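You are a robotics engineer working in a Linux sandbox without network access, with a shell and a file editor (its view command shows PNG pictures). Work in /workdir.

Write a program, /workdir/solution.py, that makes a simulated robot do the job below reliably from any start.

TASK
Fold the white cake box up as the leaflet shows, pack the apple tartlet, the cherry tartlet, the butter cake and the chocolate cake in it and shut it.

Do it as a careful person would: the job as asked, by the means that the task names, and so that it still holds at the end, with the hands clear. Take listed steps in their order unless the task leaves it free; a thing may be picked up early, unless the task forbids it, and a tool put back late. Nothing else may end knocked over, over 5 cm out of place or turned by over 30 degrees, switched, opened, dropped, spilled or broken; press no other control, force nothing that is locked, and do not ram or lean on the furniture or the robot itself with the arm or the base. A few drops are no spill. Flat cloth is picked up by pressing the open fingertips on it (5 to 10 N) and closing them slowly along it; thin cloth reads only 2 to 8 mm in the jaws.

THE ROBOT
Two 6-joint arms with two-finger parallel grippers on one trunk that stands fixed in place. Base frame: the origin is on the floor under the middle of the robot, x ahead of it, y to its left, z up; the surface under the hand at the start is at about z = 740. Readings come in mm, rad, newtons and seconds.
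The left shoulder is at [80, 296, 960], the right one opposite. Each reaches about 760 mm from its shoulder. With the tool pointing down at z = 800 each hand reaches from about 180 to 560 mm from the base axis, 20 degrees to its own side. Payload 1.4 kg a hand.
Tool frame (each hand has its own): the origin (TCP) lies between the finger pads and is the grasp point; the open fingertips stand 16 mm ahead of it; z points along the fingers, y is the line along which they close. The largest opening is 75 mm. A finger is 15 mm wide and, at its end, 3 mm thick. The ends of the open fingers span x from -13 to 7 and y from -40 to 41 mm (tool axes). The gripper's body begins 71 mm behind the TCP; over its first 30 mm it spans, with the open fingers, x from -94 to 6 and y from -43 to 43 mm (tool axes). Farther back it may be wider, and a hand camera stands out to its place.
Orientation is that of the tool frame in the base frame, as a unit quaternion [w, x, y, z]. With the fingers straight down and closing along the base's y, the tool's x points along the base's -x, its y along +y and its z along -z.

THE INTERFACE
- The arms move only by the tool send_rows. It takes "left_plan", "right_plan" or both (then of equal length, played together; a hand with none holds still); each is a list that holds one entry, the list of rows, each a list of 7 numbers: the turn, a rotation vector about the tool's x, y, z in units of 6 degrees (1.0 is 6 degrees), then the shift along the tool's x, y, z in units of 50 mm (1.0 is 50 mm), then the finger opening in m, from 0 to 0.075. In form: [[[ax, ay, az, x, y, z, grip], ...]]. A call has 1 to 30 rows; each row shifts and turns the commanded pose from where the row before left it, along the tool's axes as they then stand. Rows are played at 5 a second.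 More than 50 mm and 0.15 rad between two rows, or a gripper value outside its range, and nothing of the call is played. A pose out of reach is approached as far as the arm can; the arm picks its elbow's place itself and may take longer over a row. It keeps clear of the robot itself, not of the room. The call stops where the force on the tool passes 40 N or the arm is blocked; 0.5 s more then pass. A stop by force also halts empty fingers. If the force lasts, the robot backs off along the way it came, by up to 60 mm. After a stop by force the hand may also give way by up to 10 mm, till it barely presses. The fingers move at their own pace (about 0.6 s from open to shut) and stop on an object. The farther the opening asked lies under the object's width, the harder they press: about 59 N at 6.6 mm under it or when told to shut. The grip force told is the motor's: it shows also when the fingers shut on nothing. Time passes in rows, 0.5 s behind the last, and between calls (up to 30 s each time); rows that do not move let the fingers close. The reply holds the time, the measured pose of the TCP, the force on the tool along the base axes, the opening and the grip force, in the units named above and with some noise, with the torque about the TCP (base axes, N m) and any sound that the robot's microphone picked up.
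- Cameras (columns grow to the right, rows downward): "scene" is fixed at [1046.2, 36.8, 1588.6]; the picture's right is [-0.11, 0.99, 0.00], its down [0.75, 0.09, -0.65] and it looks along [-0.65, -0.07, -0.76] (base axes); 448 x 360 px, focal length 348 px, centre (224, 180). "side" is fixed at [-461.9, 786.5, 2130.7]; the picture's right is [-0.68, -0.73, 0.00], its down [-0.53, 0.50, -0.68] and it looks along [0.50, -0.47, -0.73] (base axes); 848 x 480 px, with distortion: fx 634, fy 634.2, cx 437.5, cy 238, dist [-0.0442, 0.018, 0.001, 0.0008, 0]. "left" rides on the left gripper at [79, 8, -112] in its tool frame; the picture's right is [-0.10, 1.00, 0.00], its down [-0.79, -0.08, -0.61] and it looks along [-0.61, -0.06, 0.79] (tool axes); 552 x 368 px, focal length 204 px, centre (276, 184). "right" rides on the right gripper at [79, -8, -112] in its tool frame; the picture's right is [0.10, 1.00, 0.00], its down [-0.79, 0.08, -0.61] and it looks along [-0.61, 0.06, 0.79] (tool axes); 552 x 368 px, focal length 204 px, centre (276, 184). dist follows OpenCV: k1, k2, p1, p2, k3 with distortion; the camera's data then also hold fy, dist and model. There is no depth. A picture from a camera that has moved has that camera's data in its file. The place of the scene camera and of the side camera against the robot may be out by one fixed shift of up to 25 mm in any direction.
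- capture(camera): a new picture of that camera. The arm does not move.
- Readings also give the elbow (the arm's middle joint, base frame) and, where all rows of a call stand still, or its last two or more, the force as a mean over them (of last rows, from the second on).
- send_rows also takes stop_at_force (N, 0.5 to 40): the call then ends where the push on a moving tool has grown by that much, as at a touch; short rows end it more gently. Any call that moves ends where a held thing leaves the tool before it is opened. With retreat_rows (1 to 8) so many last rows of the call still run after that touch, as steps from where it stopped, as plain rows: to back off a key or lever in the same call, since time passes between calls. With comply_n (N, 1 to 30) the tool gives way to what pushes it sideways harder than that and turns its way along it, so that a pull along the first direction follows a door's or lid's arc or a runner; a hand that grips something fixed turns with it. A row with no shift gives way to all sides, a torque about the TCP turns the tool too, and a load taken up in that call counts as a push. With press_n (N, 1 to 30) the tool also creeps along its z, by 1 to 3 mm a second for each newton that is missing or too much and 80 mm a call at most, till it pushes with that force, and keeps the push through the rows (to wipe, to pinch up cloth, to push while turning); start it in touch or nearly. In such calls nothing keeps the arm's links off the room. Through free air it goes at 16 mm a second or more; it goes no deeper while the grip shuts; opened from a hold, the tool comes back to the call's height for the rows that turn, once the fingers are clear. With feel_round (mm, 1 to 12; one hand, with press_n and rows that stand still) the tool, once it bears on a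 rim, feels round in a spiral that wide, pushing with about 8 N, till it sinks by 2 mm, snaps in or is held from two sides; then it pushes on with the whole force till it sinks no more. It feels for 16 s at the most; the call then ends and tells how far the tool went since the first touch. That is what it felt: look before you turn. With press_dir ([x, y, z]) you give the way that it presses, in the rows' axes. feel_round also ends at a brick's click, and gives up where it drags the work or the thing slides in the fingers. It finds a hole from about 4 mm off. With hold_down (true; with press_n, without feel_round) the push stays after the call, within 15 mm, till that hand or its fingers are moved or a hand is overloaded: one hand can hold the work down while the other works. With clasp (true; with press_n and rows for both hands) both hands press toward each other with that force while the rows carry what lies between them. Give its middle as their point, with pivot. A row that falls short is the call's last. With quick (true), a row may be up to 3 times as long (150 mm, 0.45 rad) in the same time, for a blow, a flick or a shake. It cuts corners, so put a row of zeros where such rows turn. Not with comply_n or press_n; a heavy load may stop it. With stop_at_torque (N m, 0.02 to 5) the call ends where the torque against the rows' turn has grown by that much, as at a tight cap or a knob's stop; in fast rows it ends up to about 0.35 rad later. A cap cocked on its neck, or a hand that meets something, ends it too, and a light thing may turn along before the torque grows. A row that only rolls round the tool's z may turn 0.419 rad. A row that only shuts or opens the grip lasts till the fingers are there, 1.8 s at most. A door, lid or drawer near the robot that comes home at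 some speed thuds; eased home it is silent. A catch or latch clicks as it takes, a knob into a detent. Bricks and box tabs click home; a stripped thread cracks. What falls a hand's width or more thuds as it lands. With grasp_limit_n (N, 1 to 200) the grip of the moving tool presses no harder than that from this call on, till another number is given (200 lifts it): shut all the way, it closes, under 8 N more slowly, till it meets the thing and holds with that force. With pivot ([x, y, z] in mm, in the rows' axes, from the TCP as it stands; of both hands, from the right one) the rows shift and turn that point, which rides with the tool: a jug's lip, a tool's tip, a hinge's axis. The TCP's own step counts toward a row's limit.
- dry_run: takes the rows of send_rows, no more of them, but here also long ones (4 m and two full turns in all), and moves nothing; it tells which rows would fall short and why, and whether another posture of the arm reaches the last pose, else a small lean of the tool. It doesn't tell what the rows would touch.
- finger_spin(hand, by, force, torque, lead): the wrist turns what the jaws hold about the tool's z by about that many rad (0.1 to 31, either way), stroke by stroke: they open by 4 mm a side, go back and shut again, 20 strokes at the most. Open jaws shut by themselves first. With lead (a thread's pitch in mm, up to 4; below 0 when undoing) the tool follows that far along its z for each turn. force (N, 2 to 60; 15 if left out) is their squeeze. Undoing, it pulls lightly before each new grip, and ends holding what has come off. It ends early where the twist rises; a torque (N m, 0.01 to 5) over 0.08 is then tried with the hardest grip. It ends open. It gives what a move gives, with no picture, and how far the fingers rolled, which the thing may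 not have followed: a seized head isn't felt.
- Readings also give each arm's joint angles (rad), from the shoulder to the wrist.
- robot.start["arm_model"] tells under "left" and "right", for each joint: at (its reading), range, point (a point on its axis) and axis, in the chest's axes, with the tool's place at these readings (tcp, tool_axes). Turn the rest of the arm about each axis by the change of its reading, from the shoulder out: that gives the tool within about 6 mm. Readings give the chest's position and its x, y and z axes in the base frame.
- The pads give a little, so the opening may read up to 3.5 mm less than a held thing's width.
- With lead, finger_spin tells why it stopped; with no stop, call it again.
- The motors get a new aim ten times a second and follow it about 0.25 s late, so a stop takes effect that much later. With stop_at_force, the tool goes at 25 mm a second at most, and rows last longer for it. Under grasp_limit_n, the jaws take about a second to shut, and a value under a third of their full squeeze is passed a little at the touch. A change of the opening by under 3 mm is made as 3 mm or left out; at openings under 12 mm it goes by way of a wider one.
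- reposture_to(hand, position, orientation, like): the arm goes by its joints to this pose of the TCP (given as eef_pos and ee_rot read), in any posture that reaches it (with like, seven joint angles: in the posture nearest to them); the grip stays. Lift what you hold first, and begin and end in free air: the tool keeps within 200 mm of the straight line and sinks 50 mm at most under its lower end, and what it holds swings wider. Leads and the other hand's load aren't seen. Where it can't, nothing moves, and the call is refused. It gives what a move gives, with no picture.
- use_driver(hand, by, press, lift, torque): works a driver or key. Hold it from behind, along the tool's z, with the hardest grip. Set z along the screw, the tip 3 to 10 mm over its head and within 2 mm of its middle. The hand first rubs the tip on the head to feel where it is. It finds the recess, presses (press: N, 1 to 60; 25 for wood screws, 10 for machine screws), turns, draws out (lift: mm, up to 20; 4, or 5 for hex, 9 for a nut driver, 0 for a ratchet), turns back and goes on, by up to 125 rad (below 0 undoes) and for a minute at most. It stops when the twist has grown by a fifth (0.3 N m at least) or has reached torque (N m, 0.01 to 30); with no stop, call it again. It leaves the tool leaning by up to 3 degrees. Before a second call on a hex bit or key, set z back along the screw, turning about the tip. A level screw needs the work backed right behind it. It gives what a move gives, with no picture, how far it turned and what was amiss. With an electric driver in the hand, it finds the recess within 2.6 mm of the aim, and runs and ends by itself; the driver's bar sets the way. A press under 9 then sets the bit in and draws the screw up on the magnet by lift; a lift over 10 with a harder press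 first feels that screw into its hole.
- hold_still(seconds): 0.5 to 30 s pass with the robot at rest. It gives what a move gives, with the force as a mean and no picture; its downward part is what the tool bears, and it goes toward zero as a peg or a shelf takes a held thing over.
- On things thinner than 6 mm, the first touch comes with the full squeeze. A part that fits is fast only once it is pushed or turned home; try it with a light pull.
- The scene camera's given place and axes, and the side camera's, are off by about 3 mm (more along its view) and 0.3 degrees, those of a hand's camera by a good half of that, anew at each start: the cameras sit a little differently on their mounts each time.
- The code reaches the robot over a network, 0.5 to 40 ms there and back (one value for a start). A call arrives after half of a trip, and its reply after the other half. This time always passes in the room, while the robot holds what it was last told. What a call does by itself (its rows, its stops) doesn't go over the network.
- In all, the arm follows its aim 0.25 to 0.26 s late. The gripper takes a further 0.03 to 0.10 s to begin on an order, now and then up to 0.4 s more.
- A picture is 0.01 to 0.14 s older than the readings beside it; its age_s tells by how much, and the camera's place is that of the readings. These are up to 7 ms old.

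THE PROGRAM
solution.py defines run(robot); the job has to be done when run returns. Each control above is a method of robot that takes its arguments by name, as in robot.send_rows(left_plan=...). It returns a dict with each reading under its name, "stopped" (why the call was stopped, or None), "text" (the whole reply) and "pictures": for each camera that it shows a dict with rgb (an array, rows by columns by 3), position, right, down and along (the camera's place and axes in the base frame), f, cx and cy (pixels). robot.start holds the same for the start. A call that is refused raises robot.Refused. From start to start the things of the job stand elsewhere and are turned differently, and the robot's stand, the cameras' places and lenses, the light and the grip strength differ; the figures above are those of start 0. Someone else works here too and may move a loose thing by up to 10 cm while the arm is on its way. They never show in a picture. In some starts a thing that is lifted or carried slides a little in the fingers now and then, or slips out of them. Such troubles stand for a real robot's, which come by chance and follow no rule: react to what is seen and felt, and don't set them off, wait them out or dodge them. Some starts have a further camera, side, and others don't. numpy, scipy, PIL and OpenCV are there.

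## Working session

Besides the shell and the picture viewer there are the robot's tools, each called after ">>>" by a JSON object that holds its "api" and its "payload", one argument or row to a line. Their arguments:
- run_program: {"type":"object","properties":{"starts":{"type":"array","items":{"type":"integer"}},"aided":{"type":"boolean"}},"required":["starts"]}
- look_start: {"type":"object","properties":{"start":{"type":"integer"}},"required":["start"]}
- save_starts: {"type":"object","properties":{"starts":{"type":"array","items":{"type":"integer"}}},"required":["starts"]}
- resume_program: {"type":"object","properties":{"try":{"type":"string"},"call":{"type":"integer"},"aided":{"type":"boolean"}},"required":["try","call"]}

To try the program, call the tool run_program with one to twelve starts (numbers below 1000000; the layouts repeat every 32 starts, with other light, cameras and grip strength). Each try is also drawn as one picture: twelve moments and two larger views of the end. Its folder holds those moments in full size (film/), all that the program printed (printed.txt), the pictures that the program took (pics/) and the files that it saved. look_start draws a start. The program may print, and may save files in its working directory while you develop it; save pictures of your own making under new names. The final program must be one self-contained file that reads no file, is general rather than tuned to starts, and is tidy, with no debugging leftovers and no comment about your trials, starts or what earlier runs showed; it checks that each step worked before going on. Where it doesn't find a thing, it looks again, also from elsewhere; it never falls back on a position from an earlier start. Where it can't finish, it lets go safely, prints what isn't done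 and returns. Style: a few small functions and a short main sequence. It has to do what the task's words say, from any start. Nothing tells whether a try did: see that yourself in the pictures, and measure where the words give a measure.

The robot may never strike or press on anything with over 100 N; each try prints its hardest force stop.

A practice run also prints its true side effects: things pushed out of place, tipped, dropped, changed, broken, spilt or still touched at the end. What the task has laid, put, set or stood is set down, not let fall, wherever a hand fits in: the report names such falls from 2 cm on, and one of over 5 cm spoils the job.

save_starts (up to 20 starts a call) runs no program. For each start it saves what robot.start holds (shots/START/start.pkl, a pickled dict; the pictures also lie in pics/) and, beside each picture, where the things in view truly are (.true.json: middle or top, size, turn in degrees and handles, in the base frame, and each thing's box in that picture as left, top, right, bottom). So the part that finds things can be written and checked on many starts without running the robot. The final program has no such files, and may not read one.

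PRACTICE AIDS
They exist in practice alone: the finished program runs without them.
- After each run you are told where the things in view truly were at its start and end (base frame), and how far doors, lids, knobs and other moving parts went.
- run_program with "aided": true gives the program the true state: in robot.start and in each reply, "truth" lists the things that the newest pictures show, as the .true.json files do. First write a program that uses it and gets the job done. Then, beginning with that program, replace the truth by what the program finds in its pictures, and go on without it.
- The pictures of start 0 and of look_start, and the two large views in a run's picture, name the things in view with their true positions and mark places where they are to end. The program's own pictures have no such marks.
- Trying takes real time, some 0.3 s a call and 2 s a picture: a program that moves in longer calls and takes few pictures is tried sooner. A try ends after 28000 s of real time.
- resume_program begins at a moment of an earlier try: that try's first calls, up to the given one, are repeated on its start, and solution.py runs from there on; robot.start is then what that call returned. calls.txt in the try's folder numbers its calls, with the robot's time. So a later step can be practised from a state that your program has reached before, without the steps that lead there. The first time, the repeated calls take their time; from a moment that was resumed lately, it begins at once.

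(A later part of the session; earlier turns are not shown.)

```bash
cd /workdir && cat tools/m.py; ls runs/084_start3316; cat runs/084_start3316/printed.txt; sed -n 505,700p runs/084_start3316/calls.txt | cut -c1-170
```

```text
#!/usr/bin/env python3
# montage: m.py out cols scale files...   (file may be name:l,t,r,b  and/or end with @ to turn 180)
import sys
from PIL import Image, ImageDraw
out,cols,sc=sys.argv[1],int(sys.argv[2]),float(sys.argv[3])
ims=[]
for f in sys.argv[4:]:
    t=f.endswith('@'); f=f.rstrip('@')
    n,_,c=f.partition(':')
    m=Image.open(n).convert('RGB')
    if c: m=m.crop(tuple(map(int,c.split(','))))
    if t: m=m.rotate(180)
    m=m.resize((int(m.width*sc),int(m.height*sc)),Image.LANCZOS)
    ImageDraw.Draw(m).text((3,3),n.split('/')[-1][:-4],fill=(255,255,0))
    ims.append(m)
w=max(m.width for m in ims);h=max(m.height for m in ims)
W=Image.new('RGB',(w*cols,h*((len(ims)+cols-1)//cols)))
for i,m in enumerate(ims): W.paste(m,((i%cols)*w,(i//cols)*h))
W.save('view/'+out+'.png')
calls.txt
film
film.png
pics
printed.txt
solution.py
Letting go and looking again: the flap does not go in
Letting go and looking again: the box is not to be seen
Letting go and looking again: no way to fold the flap
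Letting go and looking again: no way to fold the flap
Letting go and looking again: no way to fold the flap
Letting go and looking again: no way to fold the flap
Letting go and looking again: the flap does not go in
Letting go and looking again: no way to fold the flap
Not done: shut (lid)
505 1436.2 s capture
506 1442.8 s send_rows
507 1443.5 s send_rows
508 1446.5 s send_rows
509 1446.5 s capture
510 1453.2 s send_rows
511 1454.3 s send_rows
512 1454.3 s capture
513 1460.9 s send_rows
514 1464.0 s send_rows
515 1471.8 s send_rows
516 1474.5 s send_rows
517 1474.5 s capture
518 1476.3 s send_rows
519 1477.8 s send_rows
520 1480.6 s send_rows
521 1483.2 s send_rows
522 1483.2 s capture
523 1490.0 s send_rows
524 1490.7 s send_rows
525 1490.7 s capture
526 1493.1 s send_rows
527 1499.0 s send_rows
528 1500.5 s send_rows
529 1502.5 s send_rows
530 1504.4 s send_rows
531 1506.3 s send_rows
532 1508.0 s send_rows
533 1508.8 s send_rows
534 1510.5 s send_rows
535 1512.2 s send_rows
536 1514.8 s send_rows
537 1515.5 s send_rows
538 1515.5 s capture
539 1516.7 s send_rows
540 1516.7 s capture
541 1518.7 s send_rows
542 1520.0 s send_rows
543 1521.3 s send_rows
544 1522.6 s send_rows
545 1524.0 s send_rows
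546 1525.3 s send_rows
547 1526.4 s send_rows
548 1527.5 s send_rows
549 1528.7 s send_rows
550 1529.8 s send_rows
551 1530.9 s send_rows
552 1532.0 s send_rows
553 1533.2 s send_rows
554 1533.2 s capture
555 1537.0 s send_rows
556 1537.0 s capture
557 1539.7 s send_rows
558 1541.4 s send_rows
559 1541.4 s capture
560 1543.2 s send_rows
561 1543.3 s capture
562 1545.3 s send_rows
563 1547.5 s send_rows
564 1549.6 s send_rows
565 1551.7 s send_rows
566 1553.6 s send_rows
567 1555.6 s send_rows
568 1557.5 s send_rows
569 1559.4 s send_rows
570 1561.4 s send_rows
571 1563.3 s send_rows
572 1565.2 s send_rows
573 1567.2 s send_rows
574 1569.1 s send_rows
575 1569.1 s capture
576 1573.1 s send_rows
577 1573.2 s capture
578 1576.6 s send_rows
579 1578.1 s send_rows
580 1578.2 s capture
581 1579.6 s send_rows
582 1579.6 s capture
583 1581.6 s send_rows
584 1583.0 s send_rows
585 1584.3 s send_rows
586 1585.6 s send_rows
587 1587.0 s send_rows
588 1588.3 s send_rows
589 1589.6 s send_rows
590 1590.9 s send_rows
591 1592.3 s send_rows
592 1593.6 s send_rows
593 1594.7 s send_rows
594 1595.8 s send_rows
595 1597.5 s send_rows
596 1597.5 s capture
597 1601.5 s send_rows
598 1601.5 s capture
599 1603.9 s send_rows
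600 1605.0 s send_rows
601 1606.8 s send_rows
602 1607.9 s send_rows
603 1614.5 s send_rows
604 1617.4 s send_rows
605 1624.0 s send_rows
606 1624.9 s send_rows
607 1631.5 s send_rows
608 1638.0 s send_rows
609 1638.0 s capture
610 1643.3 s send_rows
611 1643.3 s capture
612 1648.8 s send_rows
613 1648.9 s capture
614 1655.0 s send_rows
615 1655.0 s capture
616 1660.1 s send_rows
617 1660.1 s capture
618 1670.0 s send_rows
619 1676.3 s send_rows
620 1682.8 s send_rows
621 1688.0 s send_rows
622 1688.0 s capture
623 1695.3 s send_rows
624 1697.7 s send_rows
625 1697.7 s capture
626 1700.7 s send_rows
627 1700.7 s capture
628 1707.3 s send_rows
629 1710.8 s send_rows
630 1710.8 s capture
631 1722.9 s send_rows
632 1722.9 s capture
633 1732.7 s send_rows
634 1732.7 s capture
635 1734.9 s send_rows
636 1734.9 s capture
637 1771.4 s send_rows
638 1777.9 s send_rows
639 1778.7 s send_rows
640 1778.7 s capture
641 1786.1 s send_rows
642 1790.0 s send_rows
643 1790.0 s capture
644 1793.1 s send_rows
645 1793.1 s capture
646 1799.7 s send_rows
647 1804.2 s send_rows
648 1805.1 s send_rows
649 1805.1 s capture
650 1814.7 s send_rows
651 1815.5 s send_rows
652 1815.5 s capture
653 1817.7 s send_rows
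654 1818.6 s send_rows
655 1818.6 s capture
656 1855.1 s send_rows
657 1861.7 s send_rows
658 1862.6 s send_rows
659 1862.6 s capture
660 1870.0 s send_rows
661 1874.9 s send_rows
662 1874.9 s capture
663 1879.5 s send_rows
664 1879.6 s capture
665 1886.2 s send_rows
666 1891.4 s send_rows
667 1891.4 s capture
668 1900.8 s send_rows
669 1902.5 s send_rows
670 1902.5 s capture
671 1905.5 s send_rows
672 1905.5 s capture
673 1940.5 s send_rows
674 1943.0 s send_rows
675 1943.0 s capture
676 1950.4 s send_rows
677 1956.3 s send_rows
678 1956.3 s capture
679 1959.3 s send_rows
680 1959.3 s capture
681 1965.7 s send_rows
682 1965.7 s capture
683 1975.0 s send_rows
684 1975.7 s send_rows
685 1975.7 s capture
686 1978.7 s send_rows
687 1978.8 s capture
688 2014.8 s send_rows
689 2021.1 s send_rows
690 2021.1 s capture
691 2028.5 s send_rows
692 2030.7 s send_rows
693 2030.7 s capture
694 2035.5 s send_rows
695 2035.5 s capture
696 2042.1 s send_rows
697 2042.1 s capture
698 2048.5 s send_rows
699 2048.5 s capture
700 2052.5 s send_rows
```

```bash
cd /workdir && ls runs/084_start3316/pics | grep png | awk -F_ '$1>=495' | tr '\n' ' '; ls runs/084_start3316/film
```

```text
498_right.png 500_right.png 506_left.png 513_left.png 519_left.png 525_left.png 533_right.png 539_right.png 545_right.png 551_right.png 555_right.png 560_left.png 562_left.png 564_left.png 568_right.png 571_right.png 576_right.png 581_right.png 584_right.png 598_right.png 600_right.png 614_right.png 616_right.png 619_right.png 621_right.png 635_right.png 637_right.png 640_right.png 642_right.png 657_right.png 659_right.png 670_right.png 672_right.png 674_right.png 676_right.png 678_right.png 684_right.png 687_right.png 689_right.png 692_left.png 694_left.png 696_left.png 698_left.png 703_right.png 706_right.png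 708_right.png 712_left.png 715_left.png 718_left.png 722_right.png 726_right.png 728_right.png 731_left.png 734_left.png 736_left.png 739_right.png 742_right.png 744_right.png 746_left.png 750_left.png 752_left.png 755_right.png 758_right.png 760_right.png 762_left.png 764_left.png 766_left.png 769_right.png 783_right.png 785_right.png 799_right.png 801_right.png 803_right.png 805_right.png 807_right.png 809_right.png 812_right.png 814_right.png 828_right.png 830_right.png 832_right.png 834_right.png 836_right.png 838_right.png 841_right.png 843_right.png 857_right.png 859_right.png 872_right.png 874_right.png 876_right.png 879_left.png 881_left.png 883_left.png 885_left.png 888_right.png 891_right.png 894_right.png 897_left.png 899_left.png 901_left.png 904_left.png 907_right.png 912_right.png 914_right.png 927_right.png 929_right.png 943_right.png 945_right.png 958_right.png 960_right.png 962_right.png 964_right.png 966_right.png 968_right.png 970_right.png 972_left.png 974_left.png 976_left.png 00_0s.png
01_58s.png
02_115s.png
03_223s.png
04_362s.png
05_571s.png
06_835s.png
07_1031s.png
08_1277s.png
09_1670s.png
10_2080s.png
11_2509s.png
```

```bash
cd /workdir && P=runs/084_start3316/pics; python3 tools/m.py a 4 0.8 $P/{576,581,584,598,600,614,616,619,621,635,637,640,642,657,659,670}_right.png
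```

```text
(no output)
```

View /workdir/view/a.png

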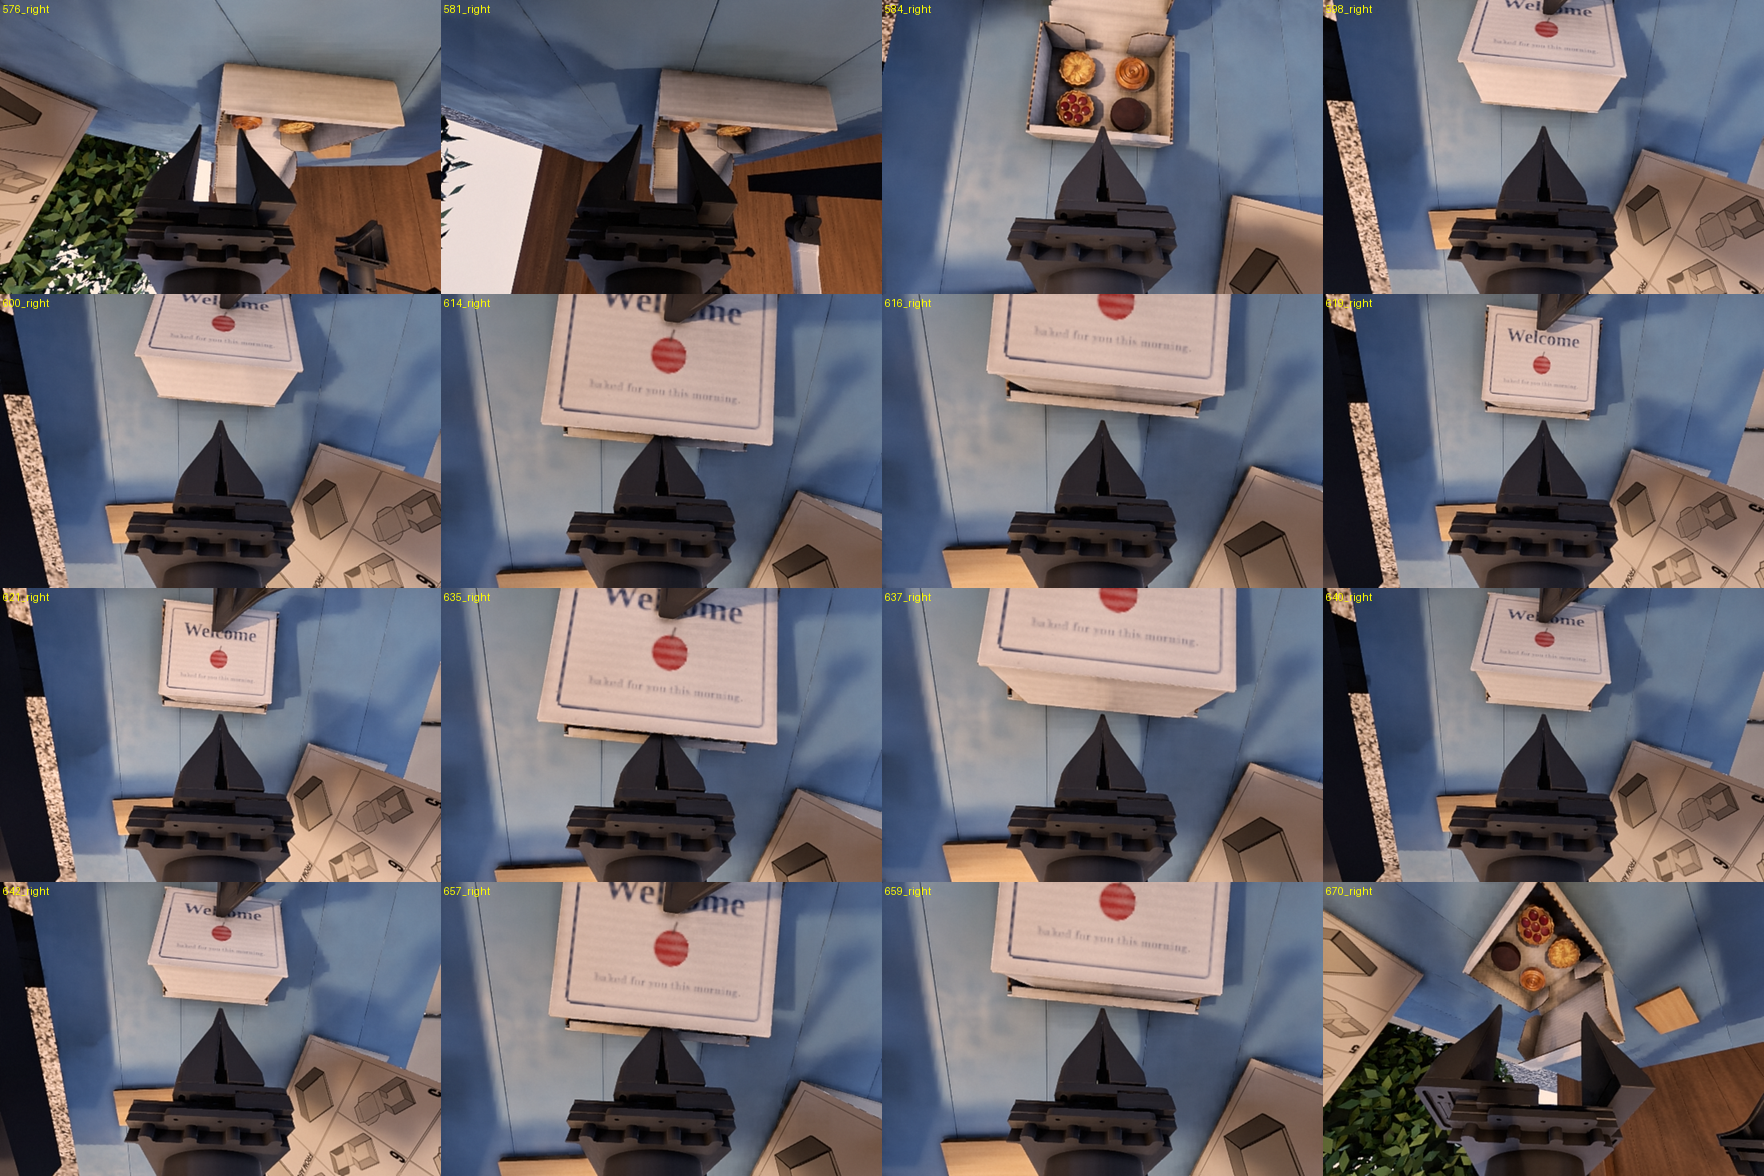

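```bash
cd /workdir && P=runs/084_start3316/pics; python3 tools/m.py a 3 1.7 $P/{614,616,619,621,657,659}_right.png:100,0,460,240; cat src/e_rig.py
```

```text
NO_PUSH = np.zeros(3)
TOP = block(np.eye(4), (100, -2000, 600), (2000, 2000, TABLE))
AMPLE = 20.0
LIGHT, FULL = 3, 200  # Limits of the grip.
NEAR, FAR = (12, 8, 5, 3, 3), (24, 16, 10, 6, 4, 3)


class Rig:
    """Both arms, what is known of the box and of the things round it, and moves that keep clear of them."""

    def __init__(self, robot):
        self.robot = robot
        self.arms = [Arm(robot.start, name) for name in SIGN]
        self.place, self.angles, self.doubt = np.array([420.0, 0, 0]), {}, {}
        self.eyes = {arm: self.view(arm, robot.start) for arm in self.arms}
        self.table, self.tall, self.low = None, [], []
        self.cover = np.diag(np.r_[99, 99, 30, Arm.SPREAD, Arm.SPREAD] ** 2)
        self.holder, self.clicks, self.tries, self.lost = None, 0, 0, True
        self.random = np.random.default_rng(0)

    @property
    def box(self):
        return on_table(*self.place)

    def other(self, arm):
        return self.arms[arm is self.arms[0]]

    def inland(self, point):
        """How far a point is in from the table's edge."""
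        return cv2.pointPolygonTest(self.table, point[:2], True)

    def scene(self, without=(), box=None, **angles):
        """The box's panels as blocks, with some creases at other angles."""
        blocks = panel_blocks(self.box if box is None else box, {**self.angles, **angles})
        return blocks, blocks[[name not in without for name in BRICK_NAMES]]

    def margin(self, arm, q, width, scene, others=NO_LOAD, T=None):
        """How freely the arm stands at q, in mm; below 0 it cannot stand there."""
        fingers, hand, links, hull = arm.balls(q, width, T)
        things = [*STAND, *self.tall, *self.low]
        own = np.linalg.norm(hand[..., None, :3] - links[..., None, 4:, :3], axis=-1) - hand[..., 3:] - links[..., None, 4:, 3]
        return np.min([2.5 * arm.slack(q), room(hull[..., len(JAWS):, :], [TOP, *things, *scene[0]]) - 5, room(fingers, things) - 3,
                       4 * room(fingers, scene[1]), 4 * ((fingers[..., 2] - fingers[..., 3]).min(-1) - TABLE + 7),
                       own.min((-1, -2)) + 10, room(hull, STAND) - 10, apart(hull, others) - 15], 0)

    def body(self, arm, q=None):
        """The balls of an arm, both where it stands and where it is sent, or else at q."""
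        return arm.balls(np.array([arm.aim, arm.beyond] if q is None else q), 0)[3].reshape(-1, 4)

    def swept(self, option):
        """The balls of an option's arm at all its stations: where they are, and where they are sent to make their push."""
        arm, _, stations = option[:3]
        qs = arm.joints(np.array([station[0] for station in stations]))
        sent = [q + arm.give(q, station[3]) if station[3:] else q for q, station in zip(qs, stations)]
        return self.body(arm, np.array([qs, sent])).reshape(2, -1, 4)

    def ranked(self, options, others=NO_LOAD, least=0):
        """Those options (arm, cost, [(pose, opening, scene, perhaps a push)], details) that have the least margin asked,
        with their scores, the best first. After a failure the scores are partly drawn by lot, so that another way gets its turn."""
        options, groups = list(options), collections.defaultdict(list)
        margins = np.full(len(options), AMPLE)
        for k, (arm, _, stations, *_) in enumerate(options):
            for T, width, scene, *push in stations[-1:] + stations[:-1]:
                groups[arm, width, id(scene)].append((k, T, push[0] if push else NO_PUSH, scene))
        for (arm, width, _), group in groups.items():
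            if alive := [member[:3] for member in group if margins[member[0]] >= least]:
                ks, T, pushes = map(np.array, zip(*alive))
                q = arm.joints(T)
                margin = 2.5 * arm.slack(q)
                if (within := margin >= least).any():
                    margin[within] = self.margin(arm, q[within], width, group[0][3], others, T[within])
                if (within := (margin >= least) & pushes.any(1)).any():
                    sent = arm.balls(q[within] + arm.give(q[within], pushes[within]), 0)[3]
                    margin[within] = np.minimum(margin[within], 3 * (room(sent, STAND) - 14))
                np.minimum.at(margins, ks, margin)
        scored = [(margin - option[1] - 4 * self.tries * self.random.random(), option)
                  for margin, option in zip(margins, options) if margin >= least]
        return sorted(scored, key=lambda pair: -pair[0])

    def hear(self, reply):
        self.clicks += str(reply.get('heard')).count('click')
        for arm in self.arms:
            arm.hear(reply)

    def wait(self, seconds):
        self.hear(self.robot.hold_still(seconds=seconds))

    def play(self, plans, **options):
        """Run each arm in plans through its steps (joint angles, opening, push); tell whether all were played."""
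        while all(plans.values()):
            sent, rows = {arm: [(arm.sent, arm.aim)] for arm in plans}, {arm: [] for arm in plans}
            for arm, steps in plans.items():
                for step in steps[:30]:
                    rows[arm].append(arm.row(*step))
                    sent[arm].append((arm.sent, arm.aim))
            try:
                self.reply = self.robot.send_rows(**{arm.name + '_plan': [rows[arm]] for arm in plans}, **options)
            except self.robot.Refused as refusal:
                for arm in plans:
                    arm.sent, arm.aim = sent[arm][0]
                raise Trouble('a move was refused') from refusal
            self.hear(self.reply)
            notes = ' '.join(str(self.reply[key]) for key in self.reply if 'out of reach' in key)
            short = re.search(r'row (\d+).*short by ([\d.]+) mm', notes)
            done = 30
            if self.reply['stopped']:
                log('STOP', self.reply['stopped'])
                for arm in plans:
                    arm.rebase()
                slid = re.search(r'row (\d+).*left the tool', self.reply['stopped'])
                if slid and len(arm.load):
                    arm.load = NO_LOAD
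                    return False
                if not slid:
                    return False
                done = int(slid[1]) - 1
            elif short:
                log('SHORT', short[0])
                for arm in plans:
                    (before, arm.aim), (after, _) = sent[arm][int(short[1]) - 1:][:2]
                    step = gap(before, after)
                    arm.sent = nudge(before, step * max(0, 1 - float(short[2]) / (np.linalg.norm(step[:3]) + 0.1)))
                return False
            plans = {arm: steps[done:] for arm, steps in plans.items()}
        return True

    def together(self, moves, **options):
        """Move each arm in moves through its (poses, openings, pushes)."""
        plans = {arm: list(zip(arm.joints(np.array(poses)), np.broadcast_to(arm.grip if grip is None else grip, len(poses)),
                               np.broadcast_to(push, (len(poses), 3))))
                 for arm, (poses, grip, push) in moves.items()}
        if not self.play(plans, **options):
            raise Trouble('an arm was stopped')

    def move(self, arm, poses, grip=None, push=NO_PUSH, **options):
        self.together({arm: (poses, grip, push)}, **options)

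    def go(self, arm, T, grip=None, push=NO_PUSH, step=15.0, **options):
        self.move(arm, line(arm.true(arm.aim), T, step), grip, push, **options)

    def route(self, arm, goal, width):
        """Joint angles along a free way to the goal: straight if possible, else by way of higher places."""
        scene, others, ends = self.scene(), self.body(self.other(arm)), np.array([arm.aim, goal])
        places, leeway = arm.true(ends)[:, :3, 3], np.minimum(self.margin(arm, ends, width, scene, others), 15) - 2

        def leg(a, b):
            n = int(max(np.abs(b - a).max() / 0.12, np.abs(b - a)[:5].sum() / 0.16, np.abs(b - a)[:3].sum() / 0.075)) + 1
            return np.r_[np.linspace(a, b, n + 1)[1:], [b]]

        def via(q, reach):
            T = pose(self.random.normal([-0.2 * reach, 0, reach], reach / 3)) @ arm.true(q)
            return arm.joints(nudge(T, np.r_[0, 0, 0, self.random.normal(0, reach / 8, 3)]))

        for attempt in range(300):
            a, b = (via(q, self.random.uniform(40, 90 + attempt % 150 * 3)) for q in ends)
            stops = np.array([arm.aim, *([], [b], [a], [a, b])[min(attempt, 3)], goal])
            if arm.slack(stops[1:-1]).min(initial=9) > 3:
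                qs = np.vstack([leg(*pair) for pair in zip(stops, stops[1:])])
                wanted = np.minimum((leeway + 0.2 * cdist(arm.true(qs)[:, :3, 3], places)).min(1), 2.5 * arm.slack(qs) - 0.1)
                if np.all(self.margin(arm, qs, width, scene, others) >= np.minimum(wanted, 35 if attempt < 150 else 10)):
                    return qs
        raise Trouble(f'no free way for the {arm.name} arm')

    def travel(self, arm, T, grip=None):
        grip = arm.grip if grip is None else grip
        way = self.route(arm, arm.joints(T), max(grip, len(arm.load) and arm.width))
        if not self.play({arm: [(q, grip, NO_PUSH) for q in way]}, grasp_limit_n=LIGHT if len(arm.load) else FULL):
            raise Trouble(f'the {arm.name} arm was stopped on its way')
        if arm.settle():
            log('RESYNC', arm.name, np.degrees(arm.q - arm.aim))
            self.play({arm: [(arm.aim, grip, NO_PUSH)] * 2})

    def park(self, arm):
        """Take an arm out of the way: once the table is charted, as far to its side as there is room."""
        homes = np.array([tool_at([270, -y * SIGN[arm.name], TABLE + 190], DOWN) for y in (300, 350, 400)[:1 if self.table is None else 3]])
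        home = homes[np.argmax(np.minimum(self.margin(arm, arm.joints(homes), 75, self.scene()), AMPLE) + np.arange(len(homes)))]
        if np.abs(arm.joints(home) - arm.aim).max() > 0.05:
            self.travel(arm, home)

    def make_room(self, arm):
        """Park an arm; if the other is in its way, that one first."""
        try:
            self.park(arm)
        except Trouble:
            self.park(self.other(arm))
            self.park(arm)

    def clear(self):
        for arm in self.arms:
            self.make_room(arm)

    def view(self, arm, reply):
        """A view from a hand's camera, placed where that truly is."""
        view = View(reply['pictures'][arm.name]); self.last = view
        view.arm, view.mount = arm, inv(arm.read) @ view.pose
        view.pic = reply['pictures'][arm.name]
        arm.errors[25:] = 0
        view.pose = nudge(arm.true() @ view.mount, arm.errors[19:25])
        return view

    def snap(self, arm):
        reply = self.robot.capture(camera=arm.name)
        self.truth = reply.get('truth')
        return self.view(arm, reply)

    def expect(self, angles, doubt):
        """Take creases to stand at these angles, give or take so many degrees."""
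        self.angles = {**self.angles, **angles}
        self.doubt.update(dict.fromkeys(angles, doubt))

    def match(self, view, place, drift, reaches):
        """Fit the box to a view, and learn from that where the box, its panels and the arm are. Tells whether it fitted."""
        arm, n, cover = view.arm, len(Arm.SPREAD), self.cover.copy()
        own = np.arange(n) + 3 + n * self.arms.index(arm)
        cover[own[25:]] = cover[:, own[25:]] = 0
        cover[own[25:], own[25:]] = Arm.SPREAD[25:] ** 2
        cover[:3, :3] += np.diag(np.square([drift[0], drift[0], drift[1]]))
        camera = lambda x: inv(on_table(*x[:3])) @ nudge(arm.true(x=x[own]) @ view.mount, x[own[19:25]])
        x = np.r_[place, self.arms[0].errors, self.arms[1].errors]
        C, J = camera(x), np.zeros((6, len(x)))
        for i in (0, 1, 2, *own):
            J[:, i] = gap(C, camera(x + 0.01 * (np.arange(len(x)) == i))) / 0.01
        S = J @ cover @ J.T
        fit = view.fit(C, S, self.angles, self.doubt, reaches)
        record(self, view, C, S, self.doubt, fit)
        if not fit or view.belies(nudge(C, fit[0]), fit[2]):
            return False
        shift, spread, self.angles, self.doubt = fit
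        K = cover @ J.T @ np.linalg.inv(S)
        x += K @ shift
        x += K @ gap(camera(x), nudge(C, shift))
        self.cover = cover - K @ (S - spread) @ K.T
        self.place, self.arms[0].errors, self.arms[1].errors = x[:3], x[3:3 + n], x[3 + n:]
        view.pose = self.box @ camera(x)
        return True

    def look(self, arm, drift=(0.5, 0.2)):
        """Check the box from where the hand is. It may have moved by about so many mm and degrees."""
        view = self.snap(arm)
        if not self.match(view, self.place, drift, NEAR) and view.belies(inv(self.box) @ view.pose, self.angles) and self.tries < 4:
            raise Trouble('the box is not as expected')

    def search(self, arm, loose, earlier, expected=None):
        """Find the box wherever it is in the hand's picture, and, with the earlier views, how its loose panels stand.
        A new place has to explain the pictures better than the known one."""
        view, angles, known, least = self.snap(arm), self.angles, self.table is not None, -np.inf
        self.doubt.update({name: min(8, 3 * self.doubt[name]) if earlier else 8 for name in loose})
        for place in itertools.chain([self.place] * known, view.search(self.place, angles, 170 if known else 400)):
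            self.angles, worth = likeliest([*earlier, view], on_table(*place), expected or angles, loose)
            least, drift = (worth, (5, 2)) if place is self.place else (least, (60, 15))
            if worth >= least and self.match(view, place, drift, FAR):
                return view
        self.angles = angles
```

View /workdir/view/a.png

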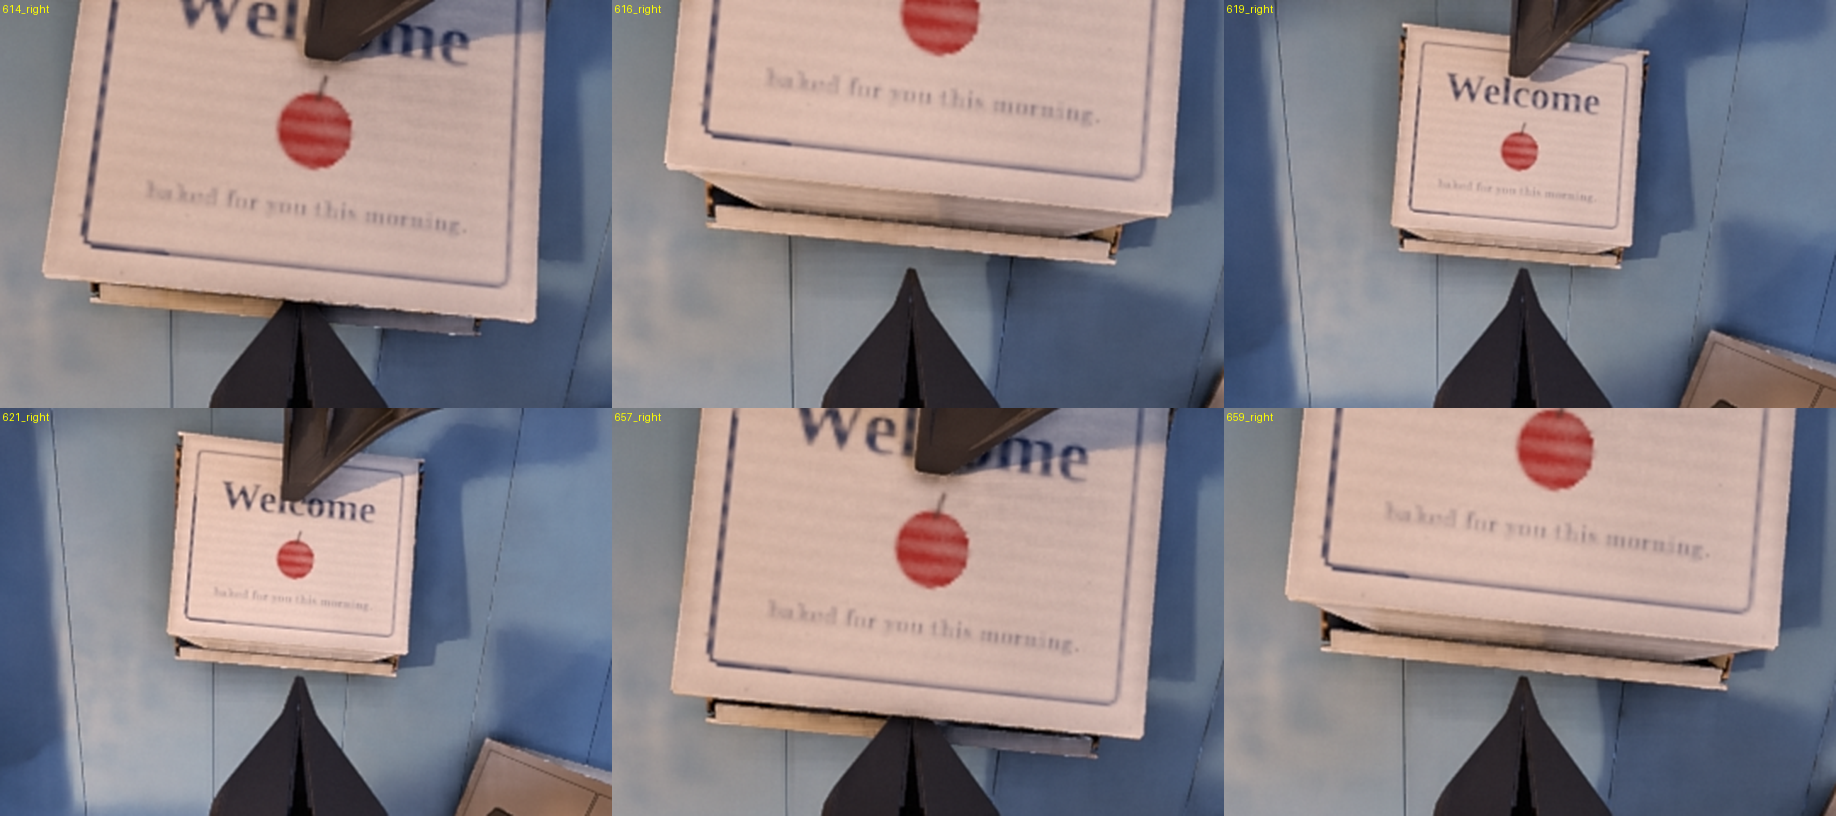

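```bash
cd /workdir && cat src/d_vis.py src/b_box.py
```

```text
def rim(outline, step=4.0):
    """Points along an outline, and its direction at each."""
    corners = np.c_[outline, np.zeros(len(outline))]
    sides = [(a, b, int(np.linalg.norm(b - a) / step)) for a, b in zip(corners, np.roll(corners, -1, 0))]
    return np.array([(a + (b - a) * (k + 0.5) / n, unit(b - a)) for a, b, n in sides for k in range(n)]).swapaxes(0, 1)


RIMS = {name: rim(panel[3]) for name, panel in PANELS.items()}
RIMS['floor'] = np.hstack([RIMS['floor'], *map(rim, SLOTS)])
CAKE_HEIGHT, CELL = 18.0, 4.0
GRID = np.stack(np.meshgrid(np.arange(0, 1100, CELL), np.arange(-760, 760, CELL), [TABLE]), -1)[:, :, 0]


def blueness(rgb):
    return np.log((rgb[..., 2] + 8) / (rgb[..., 0] + 8))


def sample(image, uv, border=cv2.BORDER_REPLICATE):
    return cv2.remap(image, *np.moveaxis(uv, -1, 0).astype(np.float32), cv2.INTER_LINEAR, borderMode=border)


def over(layer, kernel):
    """How well a kernel agrees with a layer at each place."""
    return cv2.filter2D(np.float32(layer), -1, kernel, borderType=cv2.BORDER_CONSTANT)


def grown(mask, by):
    """The mask grown by so many pixels, or shrunk if that is below 0."""
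    disc = cv2.getStructuringElement(cv2.MORPH_ELLIPSE, (2 * abs(by) + 1,) * 2)
    return (cv2.dilate if by > 0 else cv2.erode)(mask.astype(np.uint8), disc) > 0


def draw(shape, panels):
    """A mask of polygons, each given as rings in pixels."""
    mask = np.zeros(shape, np.uint8)
    for rings in panels:
        cv2.fillPoly(mask, [np.int32(8 * np.clip(ring, -2e4, 2e4)) for ring in rings], 1, shift=3)
    return mask


def faces(box, state):
    """Both faces and the middle of every panel, as rings of corners."""
    return [[apply(T, np.c_[ring, np.full(len(ring), z)]) for ring in [PANELS[name][3]] + SLOTS * (name == 'floor')]
            for name, T in panel_poses(box, state).items() for z in (-SKIN, 0, SKIN)]


class View:
    """A picture with its camera's pose, sorted by colour into the blue table, the white card, and warm-coloured things."""

    def __init__(self, pic):
        self.pose = pose(pic['position'], square([pic['right'], pic['down'], pic['along']]).T)
        self.focus, self.centre = pic['f'], np.array([pic['cx'], pic['cy']]) - 0.5
        self.rgb = cv2.GaussianBlur(pic['rgb'].astype(np.float32), (0, 0), 0.7)
        self.shape, blue = self.rgb.shape[:2], blueness(self.rgb)
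        bluish = (blue > 0.2) & (self.rgb[..., 2] > 70)
        table, light = np.median(np.r_[0.4, blue[bluish]]), np.median(np.r_[120, self.rgb[bluish, 2]])
        white = np.median(np.r_[0, blue[(np.abs(blue) < 0.22) & (self.rgb.min(2) > 120)]])
        self.table = (blue > 0.55 * table + 0.45 * white) & (self.rgb[..., 2] > max(60, 0.37 * light))
        self.warm = (blue < table - 0.66) & (self.rgb[..., 0] > 70)
        card = (blue < 0.37 * table + 0.63 * white) & (blue > table - 0.75) & (self.rgb.min(2) > 75)
        self.evidence = 1.0 * grown(card, -2) - grown(self.table, -2)

    def pixels(self, points, camera=None):
        """Where points lie in the picture, for the camera's own pose or another."""
        d = apply(inv(self.pose if camera is None else camera), points)
        return self.focus * d[..., :2] / np.maximum(d[..., 2:], 5.0) + self.centre

    def at(self, layer, points=GRID):
        """A layer of the picture as seen at points in the room; 0 outside the picture."""
        return sample(layer.astype(np.float32), np.clip(self.pixels(points), -9, 9e3), cv2.BORDER_CONSTANT)

    def silhouette(self, box, state, camera=None):
        return draw(self.shape, [[self.pixels(ring, camera) for ring in rings] for rings in faces(box, state)])

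    def belies(self, camera, state):
        """Whether the bare table runs on unbroken across the box's outline, for a camera at that pose in the box's frame."""
        poses, bare = panel_poses(inv(camera), state), 0
        for name, P, out in self.outline(camera, state):
            across = self.pixels(apply(poses[name], P), np.eye(4))[:, None] + out[:, None] * np.arange(-7, 6)[:, None]
            even = np.ptp(np.log(sample(self.rgb, across) + 8), axis=1).max(1) < 0.2
            bare += np.sum(even & (sample(np.float32(self.table), across).min(1) > 0.5))
        return bare > 9

    def telling(self, box, state, loose, camera):
        """How well a picture from that pose would show the loose panels move."""
        shapes = ([self.silhouette(box, {**state, name: state.get(name, 0) + by}, camera) for by in (-4, 4)] for name in loose)
        return np.mean([np.sqrt(np.sum(a != b)) for a, b in shapes])

    def search(self, place, state, within):
        """The places within a distance of this one where the box's shape fits the picture best, the best first."""
        evidence, eye, found = self.at(self.evidence), self.pose[:3, 3], []
        cast = lambda P: (eye + (P - eye) * (eye[2] - TABLE) / np.maximum(eye[2] - P[:, 2:], 20))[:, :2]
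        for yaw in range(-180, 180, 4):
            panels = faces(on_table(*place[:2], yaw), state)[1::3]
            shape = draw((201, 201), [[(cast(ring) - place[:2]) / CELL + 100 for ring in rings] for rings in panels]) > 0
            inner, outer = shape & ~grown(shape, -6), grown(shape, 4) & ~shape
            fit = over(evidence, sum(k * part / (1 + part.sum()) for k, part in ((1, shape), (1, inner), (-2, outer))))
            fit -= 9 * (np.linalg.norm(GRID[..., :2] - place[:2], axis=-1) > within)
            found.append((fit.max(), *GRID.reshape(-1, 3)[fit.argmax(), :2], yaw))
        peaks = [f for k, f in enumerate(found) if f[0] >= max(found[(k + d) % len(found)][0] for d in range(-5, 6))]
        yield from (np.array(f[1:]) for f in sorted(peaks, reverse=True)[:2])

    def cakes(self, around):
        """The warm-coloured cylinders of a cake's size whose tops are near a point and at its height:
        how sure they are, how much green they have, and their places."""
        steps = np.arange(-100, 101) * 1.5
        grid, near = around + np.stack(np.meshgrid(steps, steps, [0]), -1)[:, :, 0], steps[80:121] + 1j * steps[80:121, None]
        ring, disc = np.exp(2j * np.angle(near) - (np.abs(near) - 24.5) ** 2 / 4), np.abs(near) < 21

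        def edged(depth, arc):
            light = np.log(self.at(self.rgb, grid - depth * Z) + 12)
            slope = (cv2.Sobel(light, -1, 1, 0) + 1j * cv2.Sobel(light, -1, 0, 1)) ** 2
            edge = slope.sum(2) / (np.abs(slope).sum(2) + 0.3)
            return sum(over(part(edge), part(arc) / np.abs(arc).sum()) for part in (np.real, np.imag))

        foot = ring * (np.real(near * complex(*(self.pose[:2, 3] - around[:2])).conjugate()) >= 0)
        fit, rgb = 0.68 * edged(0, ring) + 0.32 * edged(CAKE_HEIGHT, foot), self.at(self.rgb, grid)
        warm, green = (over(layer, disc / disc.sum()) for layer in (rgb[..., 0] > 1.2 * rgb[..., 2], rgb[..., 1]))
        peaks = (fit > 0.36) & (warm > 0.6) & (fit == cv2.dilate(fit, np.ones((25, 25))))
        return list(zip(fit[peaks], green[peaks], grid[peaks]))

    def outline(self, camera, state):
        """The points of the panels' rims that lie on the box's silhouette: panel, places in it, outward directions in the picture."""
        mask, found = 255 * self.silhouette(np.eye(4), state, camera), []
        for (name, T), face in itertools.product(panel_poses(np.eye(4), state).items(), (SKIN * Z, -SKIN * Z)):
            (P, along), C = RIMS[name], inv(T) @ camera
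            uv, ahead, inward, behind = (self.pixels(P + face + d, C) for d in (0, along, np.cross(Z, along), -2 * face))
            out = (ahead - uv)[:, ::-1] * (1, -1) / (np.linalg.norm(ahead - uv, axis=1)[:, None] + 1e-9)
            out *= np.sign(np.sum(out * (uv - inward), 1))[:, None]
            ok = (apply(inv(C), P)[:, 2] > 30) & np.all((uv > 4) & (uv + 5 < self.shape[::-1]), 1) & (np.sum(out * (uv - behind), 1) >= 0)
            ok &= sample(mask, (uv + 2.2 * out)[None])[0] < 60
            if ok.any():
                found.append((name, P[ok] + face, out[ok]))
        return found

    def edges(self, uv, out, reach):
        """How far out from each point the best step from card to table lies, and whether there is one."""
        steps = np.arange(-reach - 3, reach + 3.01, 0.5)
        rgb = sample(self.rgb, uv[:, None] + out[:, None] * steps[:, None])
        inner, outer, slope = rgb[:, :-12], rgb[:, 12:], rgb[:, 5:-7, 0] - rgb[:, 7:-5, 0]
        ok = (blueness(outer) - blueness(inner) > 0.15) & (inner[..., 0] > np.maximum(1.15 * outer[..., 0], 60))
        ok &= (outer[..., 2] > 0.25 * inner[..., 2]) & (inner[..., 2] > 0.75 * inner[..., 0])
        score = ok * slope * (1 - 0.5 * (steps[6:-6] / reach) ** 2)
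        i, k = np.arange(len(uv)), np.clip(score.argmax(1), 1, score.shape[1] - 2)
        a, b, c = (slope[i, k + d] for d in (-1, 0, 1))
        return steps[6 + k] + np.clip(0.25 * (a - c) / np.minimum(a - 2 * b + c, -1e-3), -0.5, 0.5), score[i, k] > 6

    def fit(self, camera, cover, state, free, reaches):
        """Lay the model's outline on the picture's. Given are the camera's pose in the box's frame with its covariance, and
        the spreads of the angles to be measured. Returns the camera's nudge, its covariance, the new state and spreads, or None."""
        prior = np.diag(np.r_[np.zeros(6), 1 / np.square(list(free.values()))])
        prior[:6, :6] = np.linalg.inv(cover)
        guess = lambda x: (nudge(camera, x), {**state, **{name: state.get(name, 0) + by for name, by in zip(free, x[6:])}})

        def where(x):
            C, angles = guess(x)
            poses = panel_poses(inv(C), angles)
            return self.pixels(np.vstack([apply(poses[name], P) for name, P, _ in points]), np.eye(4))

        x = np.zeros(len(prior))
        for reach in reaches:
            points = self.outline(*guess(x))
            if not points:
                return None
            out, uv, dx = np.vstack([p[2] for p in points]), where(x), 0 * x
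            off, seen = self.edges(uv, out, reach)
            J = np.stack([np.sum((where(x + 0.05 * e) - uv) * out, 1) / 0.05 for e in np.eye(len(x))], 1)
            for k in range(8):
                weight = 0.5 * seen / (1 + ((off - J @ dx) / max(0.6, reach / (2 + k))) ** 2)
                H = (J.T * weight) @ J + prior
                dx = np.linalg.solve(H, (J.T * weight) @ off - prior @ x)
            x = x + dx
        good = np.sum(seen & (np.abs(off - J @ dx) < 1.2))
        self.stats = good, seen.sum(), len(seen)
        if good >= max(30, 0.7 * seen.sum(), 0.15 * len(seen)):
            cover = np.linalg.inv(H)
            return x[:6], cover[:6, :6], guess(x)[1], dict(zip(free, np.sqrt(np.diag(cover)[6:]).clip(1.2)))


def likeliest(views, box, state, loose):
    """The state with the loose panels at the angles that explain the pictures best, and how well.
    Panels that hang together are varied together. The ears of a loose side do not fold themselves, and they stand alike."""
    unfolded = [name for name in loose[1:] if 'ear' in name and state.get(name, 0) < 20]
    twins = [name for name in unfolded if PANELS[name][0] == loose[0]]
    best, spans = state, {name: (-40 * ('ear' in name), 11 if name in unfolded else 111) for name in loose}

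    def worth(guess):
        odd = sum(abs(guess.get(name, 0) - state.get(name, 0)) for name in loose) + 2 * np.ptp([guess.get(name, 0) for name in twins] or 0)
        return sum(view.evidence[view.silhouette(box, guess) > 0].sum() - 3 * odd for view in views)

    for names, step in [(pair, 10) for pair in zip(loose, loose[1:])] + [([name], 3) for name in loose]:
        choices = itertools.product(*(range(*spans[name], step) for name in names))
        best = max([best] + [{**best, **dict(zip(names, angles))} for angles in choices], key=worth)
    return best, worth(best)
# The blank in its own frame: origin under the middle of the floor, x to the right side, y to the lid.
def mirrored(half):
    return half + [(-x, y) for x, y in half[::-1]]


def blank():
    """Each panel's parent, a point and the axis of its crease, and its outline."""
    panels = {
        'floor': (None, None, None, mirrored([(86.5, -74), (86.5, 74)])),
        'front': ('floor', -74 * Y, -X, mirrored([(86.5, -121), (86.5, -74)])),
        'top': ('front', -121 * Y, -X, mirrored([(83.5, -128), (83.5, -121)])),
        'inner': ('top', -128 * Y, -X, mirrored([(30, -171.5), (31, -174.5), (64, -174.5), (65, -171.5), (81.3, -171.5), (83.7, -128)])),
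        'back': ('floor', 74 * Y, X, mirrored([(86.5, 74), (86.5, 120.7)])),
        'lid': ('back', 120.7 * Y, X, mirrored([(83, 120.7), (83, 259)])),
        'flap': ('lid', 259 * Y, X, mirrored([(77.5, 259), (66, 297.5)])),
    }
    for hand, s in SIGN.items():
        side = hand + ' side'
        for name, parent, point, axis, outline in (
            (side, 'floor', s * 86.5 * X, -s * Y, [(86.5, -70.7), (134, -70.7), (134, 70.7), (86.5, 70.7)]),
            (hand + ' front ear', side, -70.7 * Y, -X, [(88.5, -129.5), (122, -129.5), (132, -111), (132, -70.7), (88.5, -70.7)]),
            (hand + ' back ear', side, 70.7 * Y, X, [(89, 70.7), (132, 70.7), (132, 105), (122, 124), (89, 124)]),
            (hand + ' wing', 'lid', s * 82 * X, -s * Y, [(82, 124.5), (98, 133.5), (111, 150), (121.5, 170), (121.5, 237), (82, 252)]),
        ):
            panels[name] = parent, point, axis, [(s * x, y) for x, y in outline][::s]
    return panels


SIGN = {'right': 1, 'left': -1}
OPPOSITE = {'right': 'left', 'left': 'right'}
PANELS = blank()
SIDES, WINGS = ([f'{hand} {kind}' for hand in SIGN] for kind in ('side', 'wing'))
SLOTS = [[(s * 47.5 + a, -67 + b) for a, b in ((-18.3, -2.2), (-18.3, 2.2), (18.3, 2.2), (18.3, -2.2))] for s in (1, -1)]
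SKIN = 1.5
MOVES = 'dx', 'dy', 'lift', 'spin', 'roll', 'pitch'


def panel_poses(box, state):
    """A state holds the creases' angles, and how the floor is moved from its place:
    dx, dy, lift, spin, roll (right end up), pitch (back end up)."""
    dx, dy, lift, spin, roll, pitch = (state.get(key, 0) for key in MOVES)
    tipped = swing(-86.5 * np.sign(roll) * X, -Y, roll) @ swing(-74 * np.sign(pitch) * Y, X, pitch)
    poses = {'floor': box @ pose([dx, dy, lift + SKIN], turn(Z, spin)) @ tipped}
    for name, (parent, point, axis, _) in PANELS.items():
        if parent:
            poses[name] = poses[parent] @ swing(point, axis, state.get(name, 0))
    return poses


def sweep(*stops, step=5.0):
    """The states on the way through the stops; each stop names only what changes."""
    states = [stops[0]]
    for stop in stops[1:]:
        last = states[-1]
        change = {key: stop[key] - last.get(key, 0) for key in stop}
        n = int(max(abs(by) / (3 if key in MOVES[:3] else 1) for key, by in change.items()) / step) + 1
        states += [{**last, **{key: stop[key] - by * (n - 1 - k) / n for key, by in change.items()}} for k in range(n)]
    return states


def bricks():
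    """The panels as blocks in the flat blank. A wing tapers, so it takes three."""
    for name, (*_, outline) in PANELS.items():
        s = np.sign(outline[0][0])
        tapering = [[(s * 82, a), (s * x, b)] for x, a, b in ((94, 127, 250), (107, 138, 245), (121.5, 160, 240))]
        for corners in tapering if 'wing' in name else [outline]:
            yield name, block(np.eye(4), [*np.min(corners, 0), -SKIN], [*np.max(corners, 0), SKIN])


BRICK_NAMES, BRICKS = (np.array(column) for column in zip(*bricks()))


def panel_blocks(box, angles):
    poses = {name: inv(T) for name, T in panel_poses(box, angles).items()}
    return np.dstack([BRICKS[:, :, :4] @ [poses[name] for name in BRICK_NAMES], BRICKS[:, :, 4]])
```

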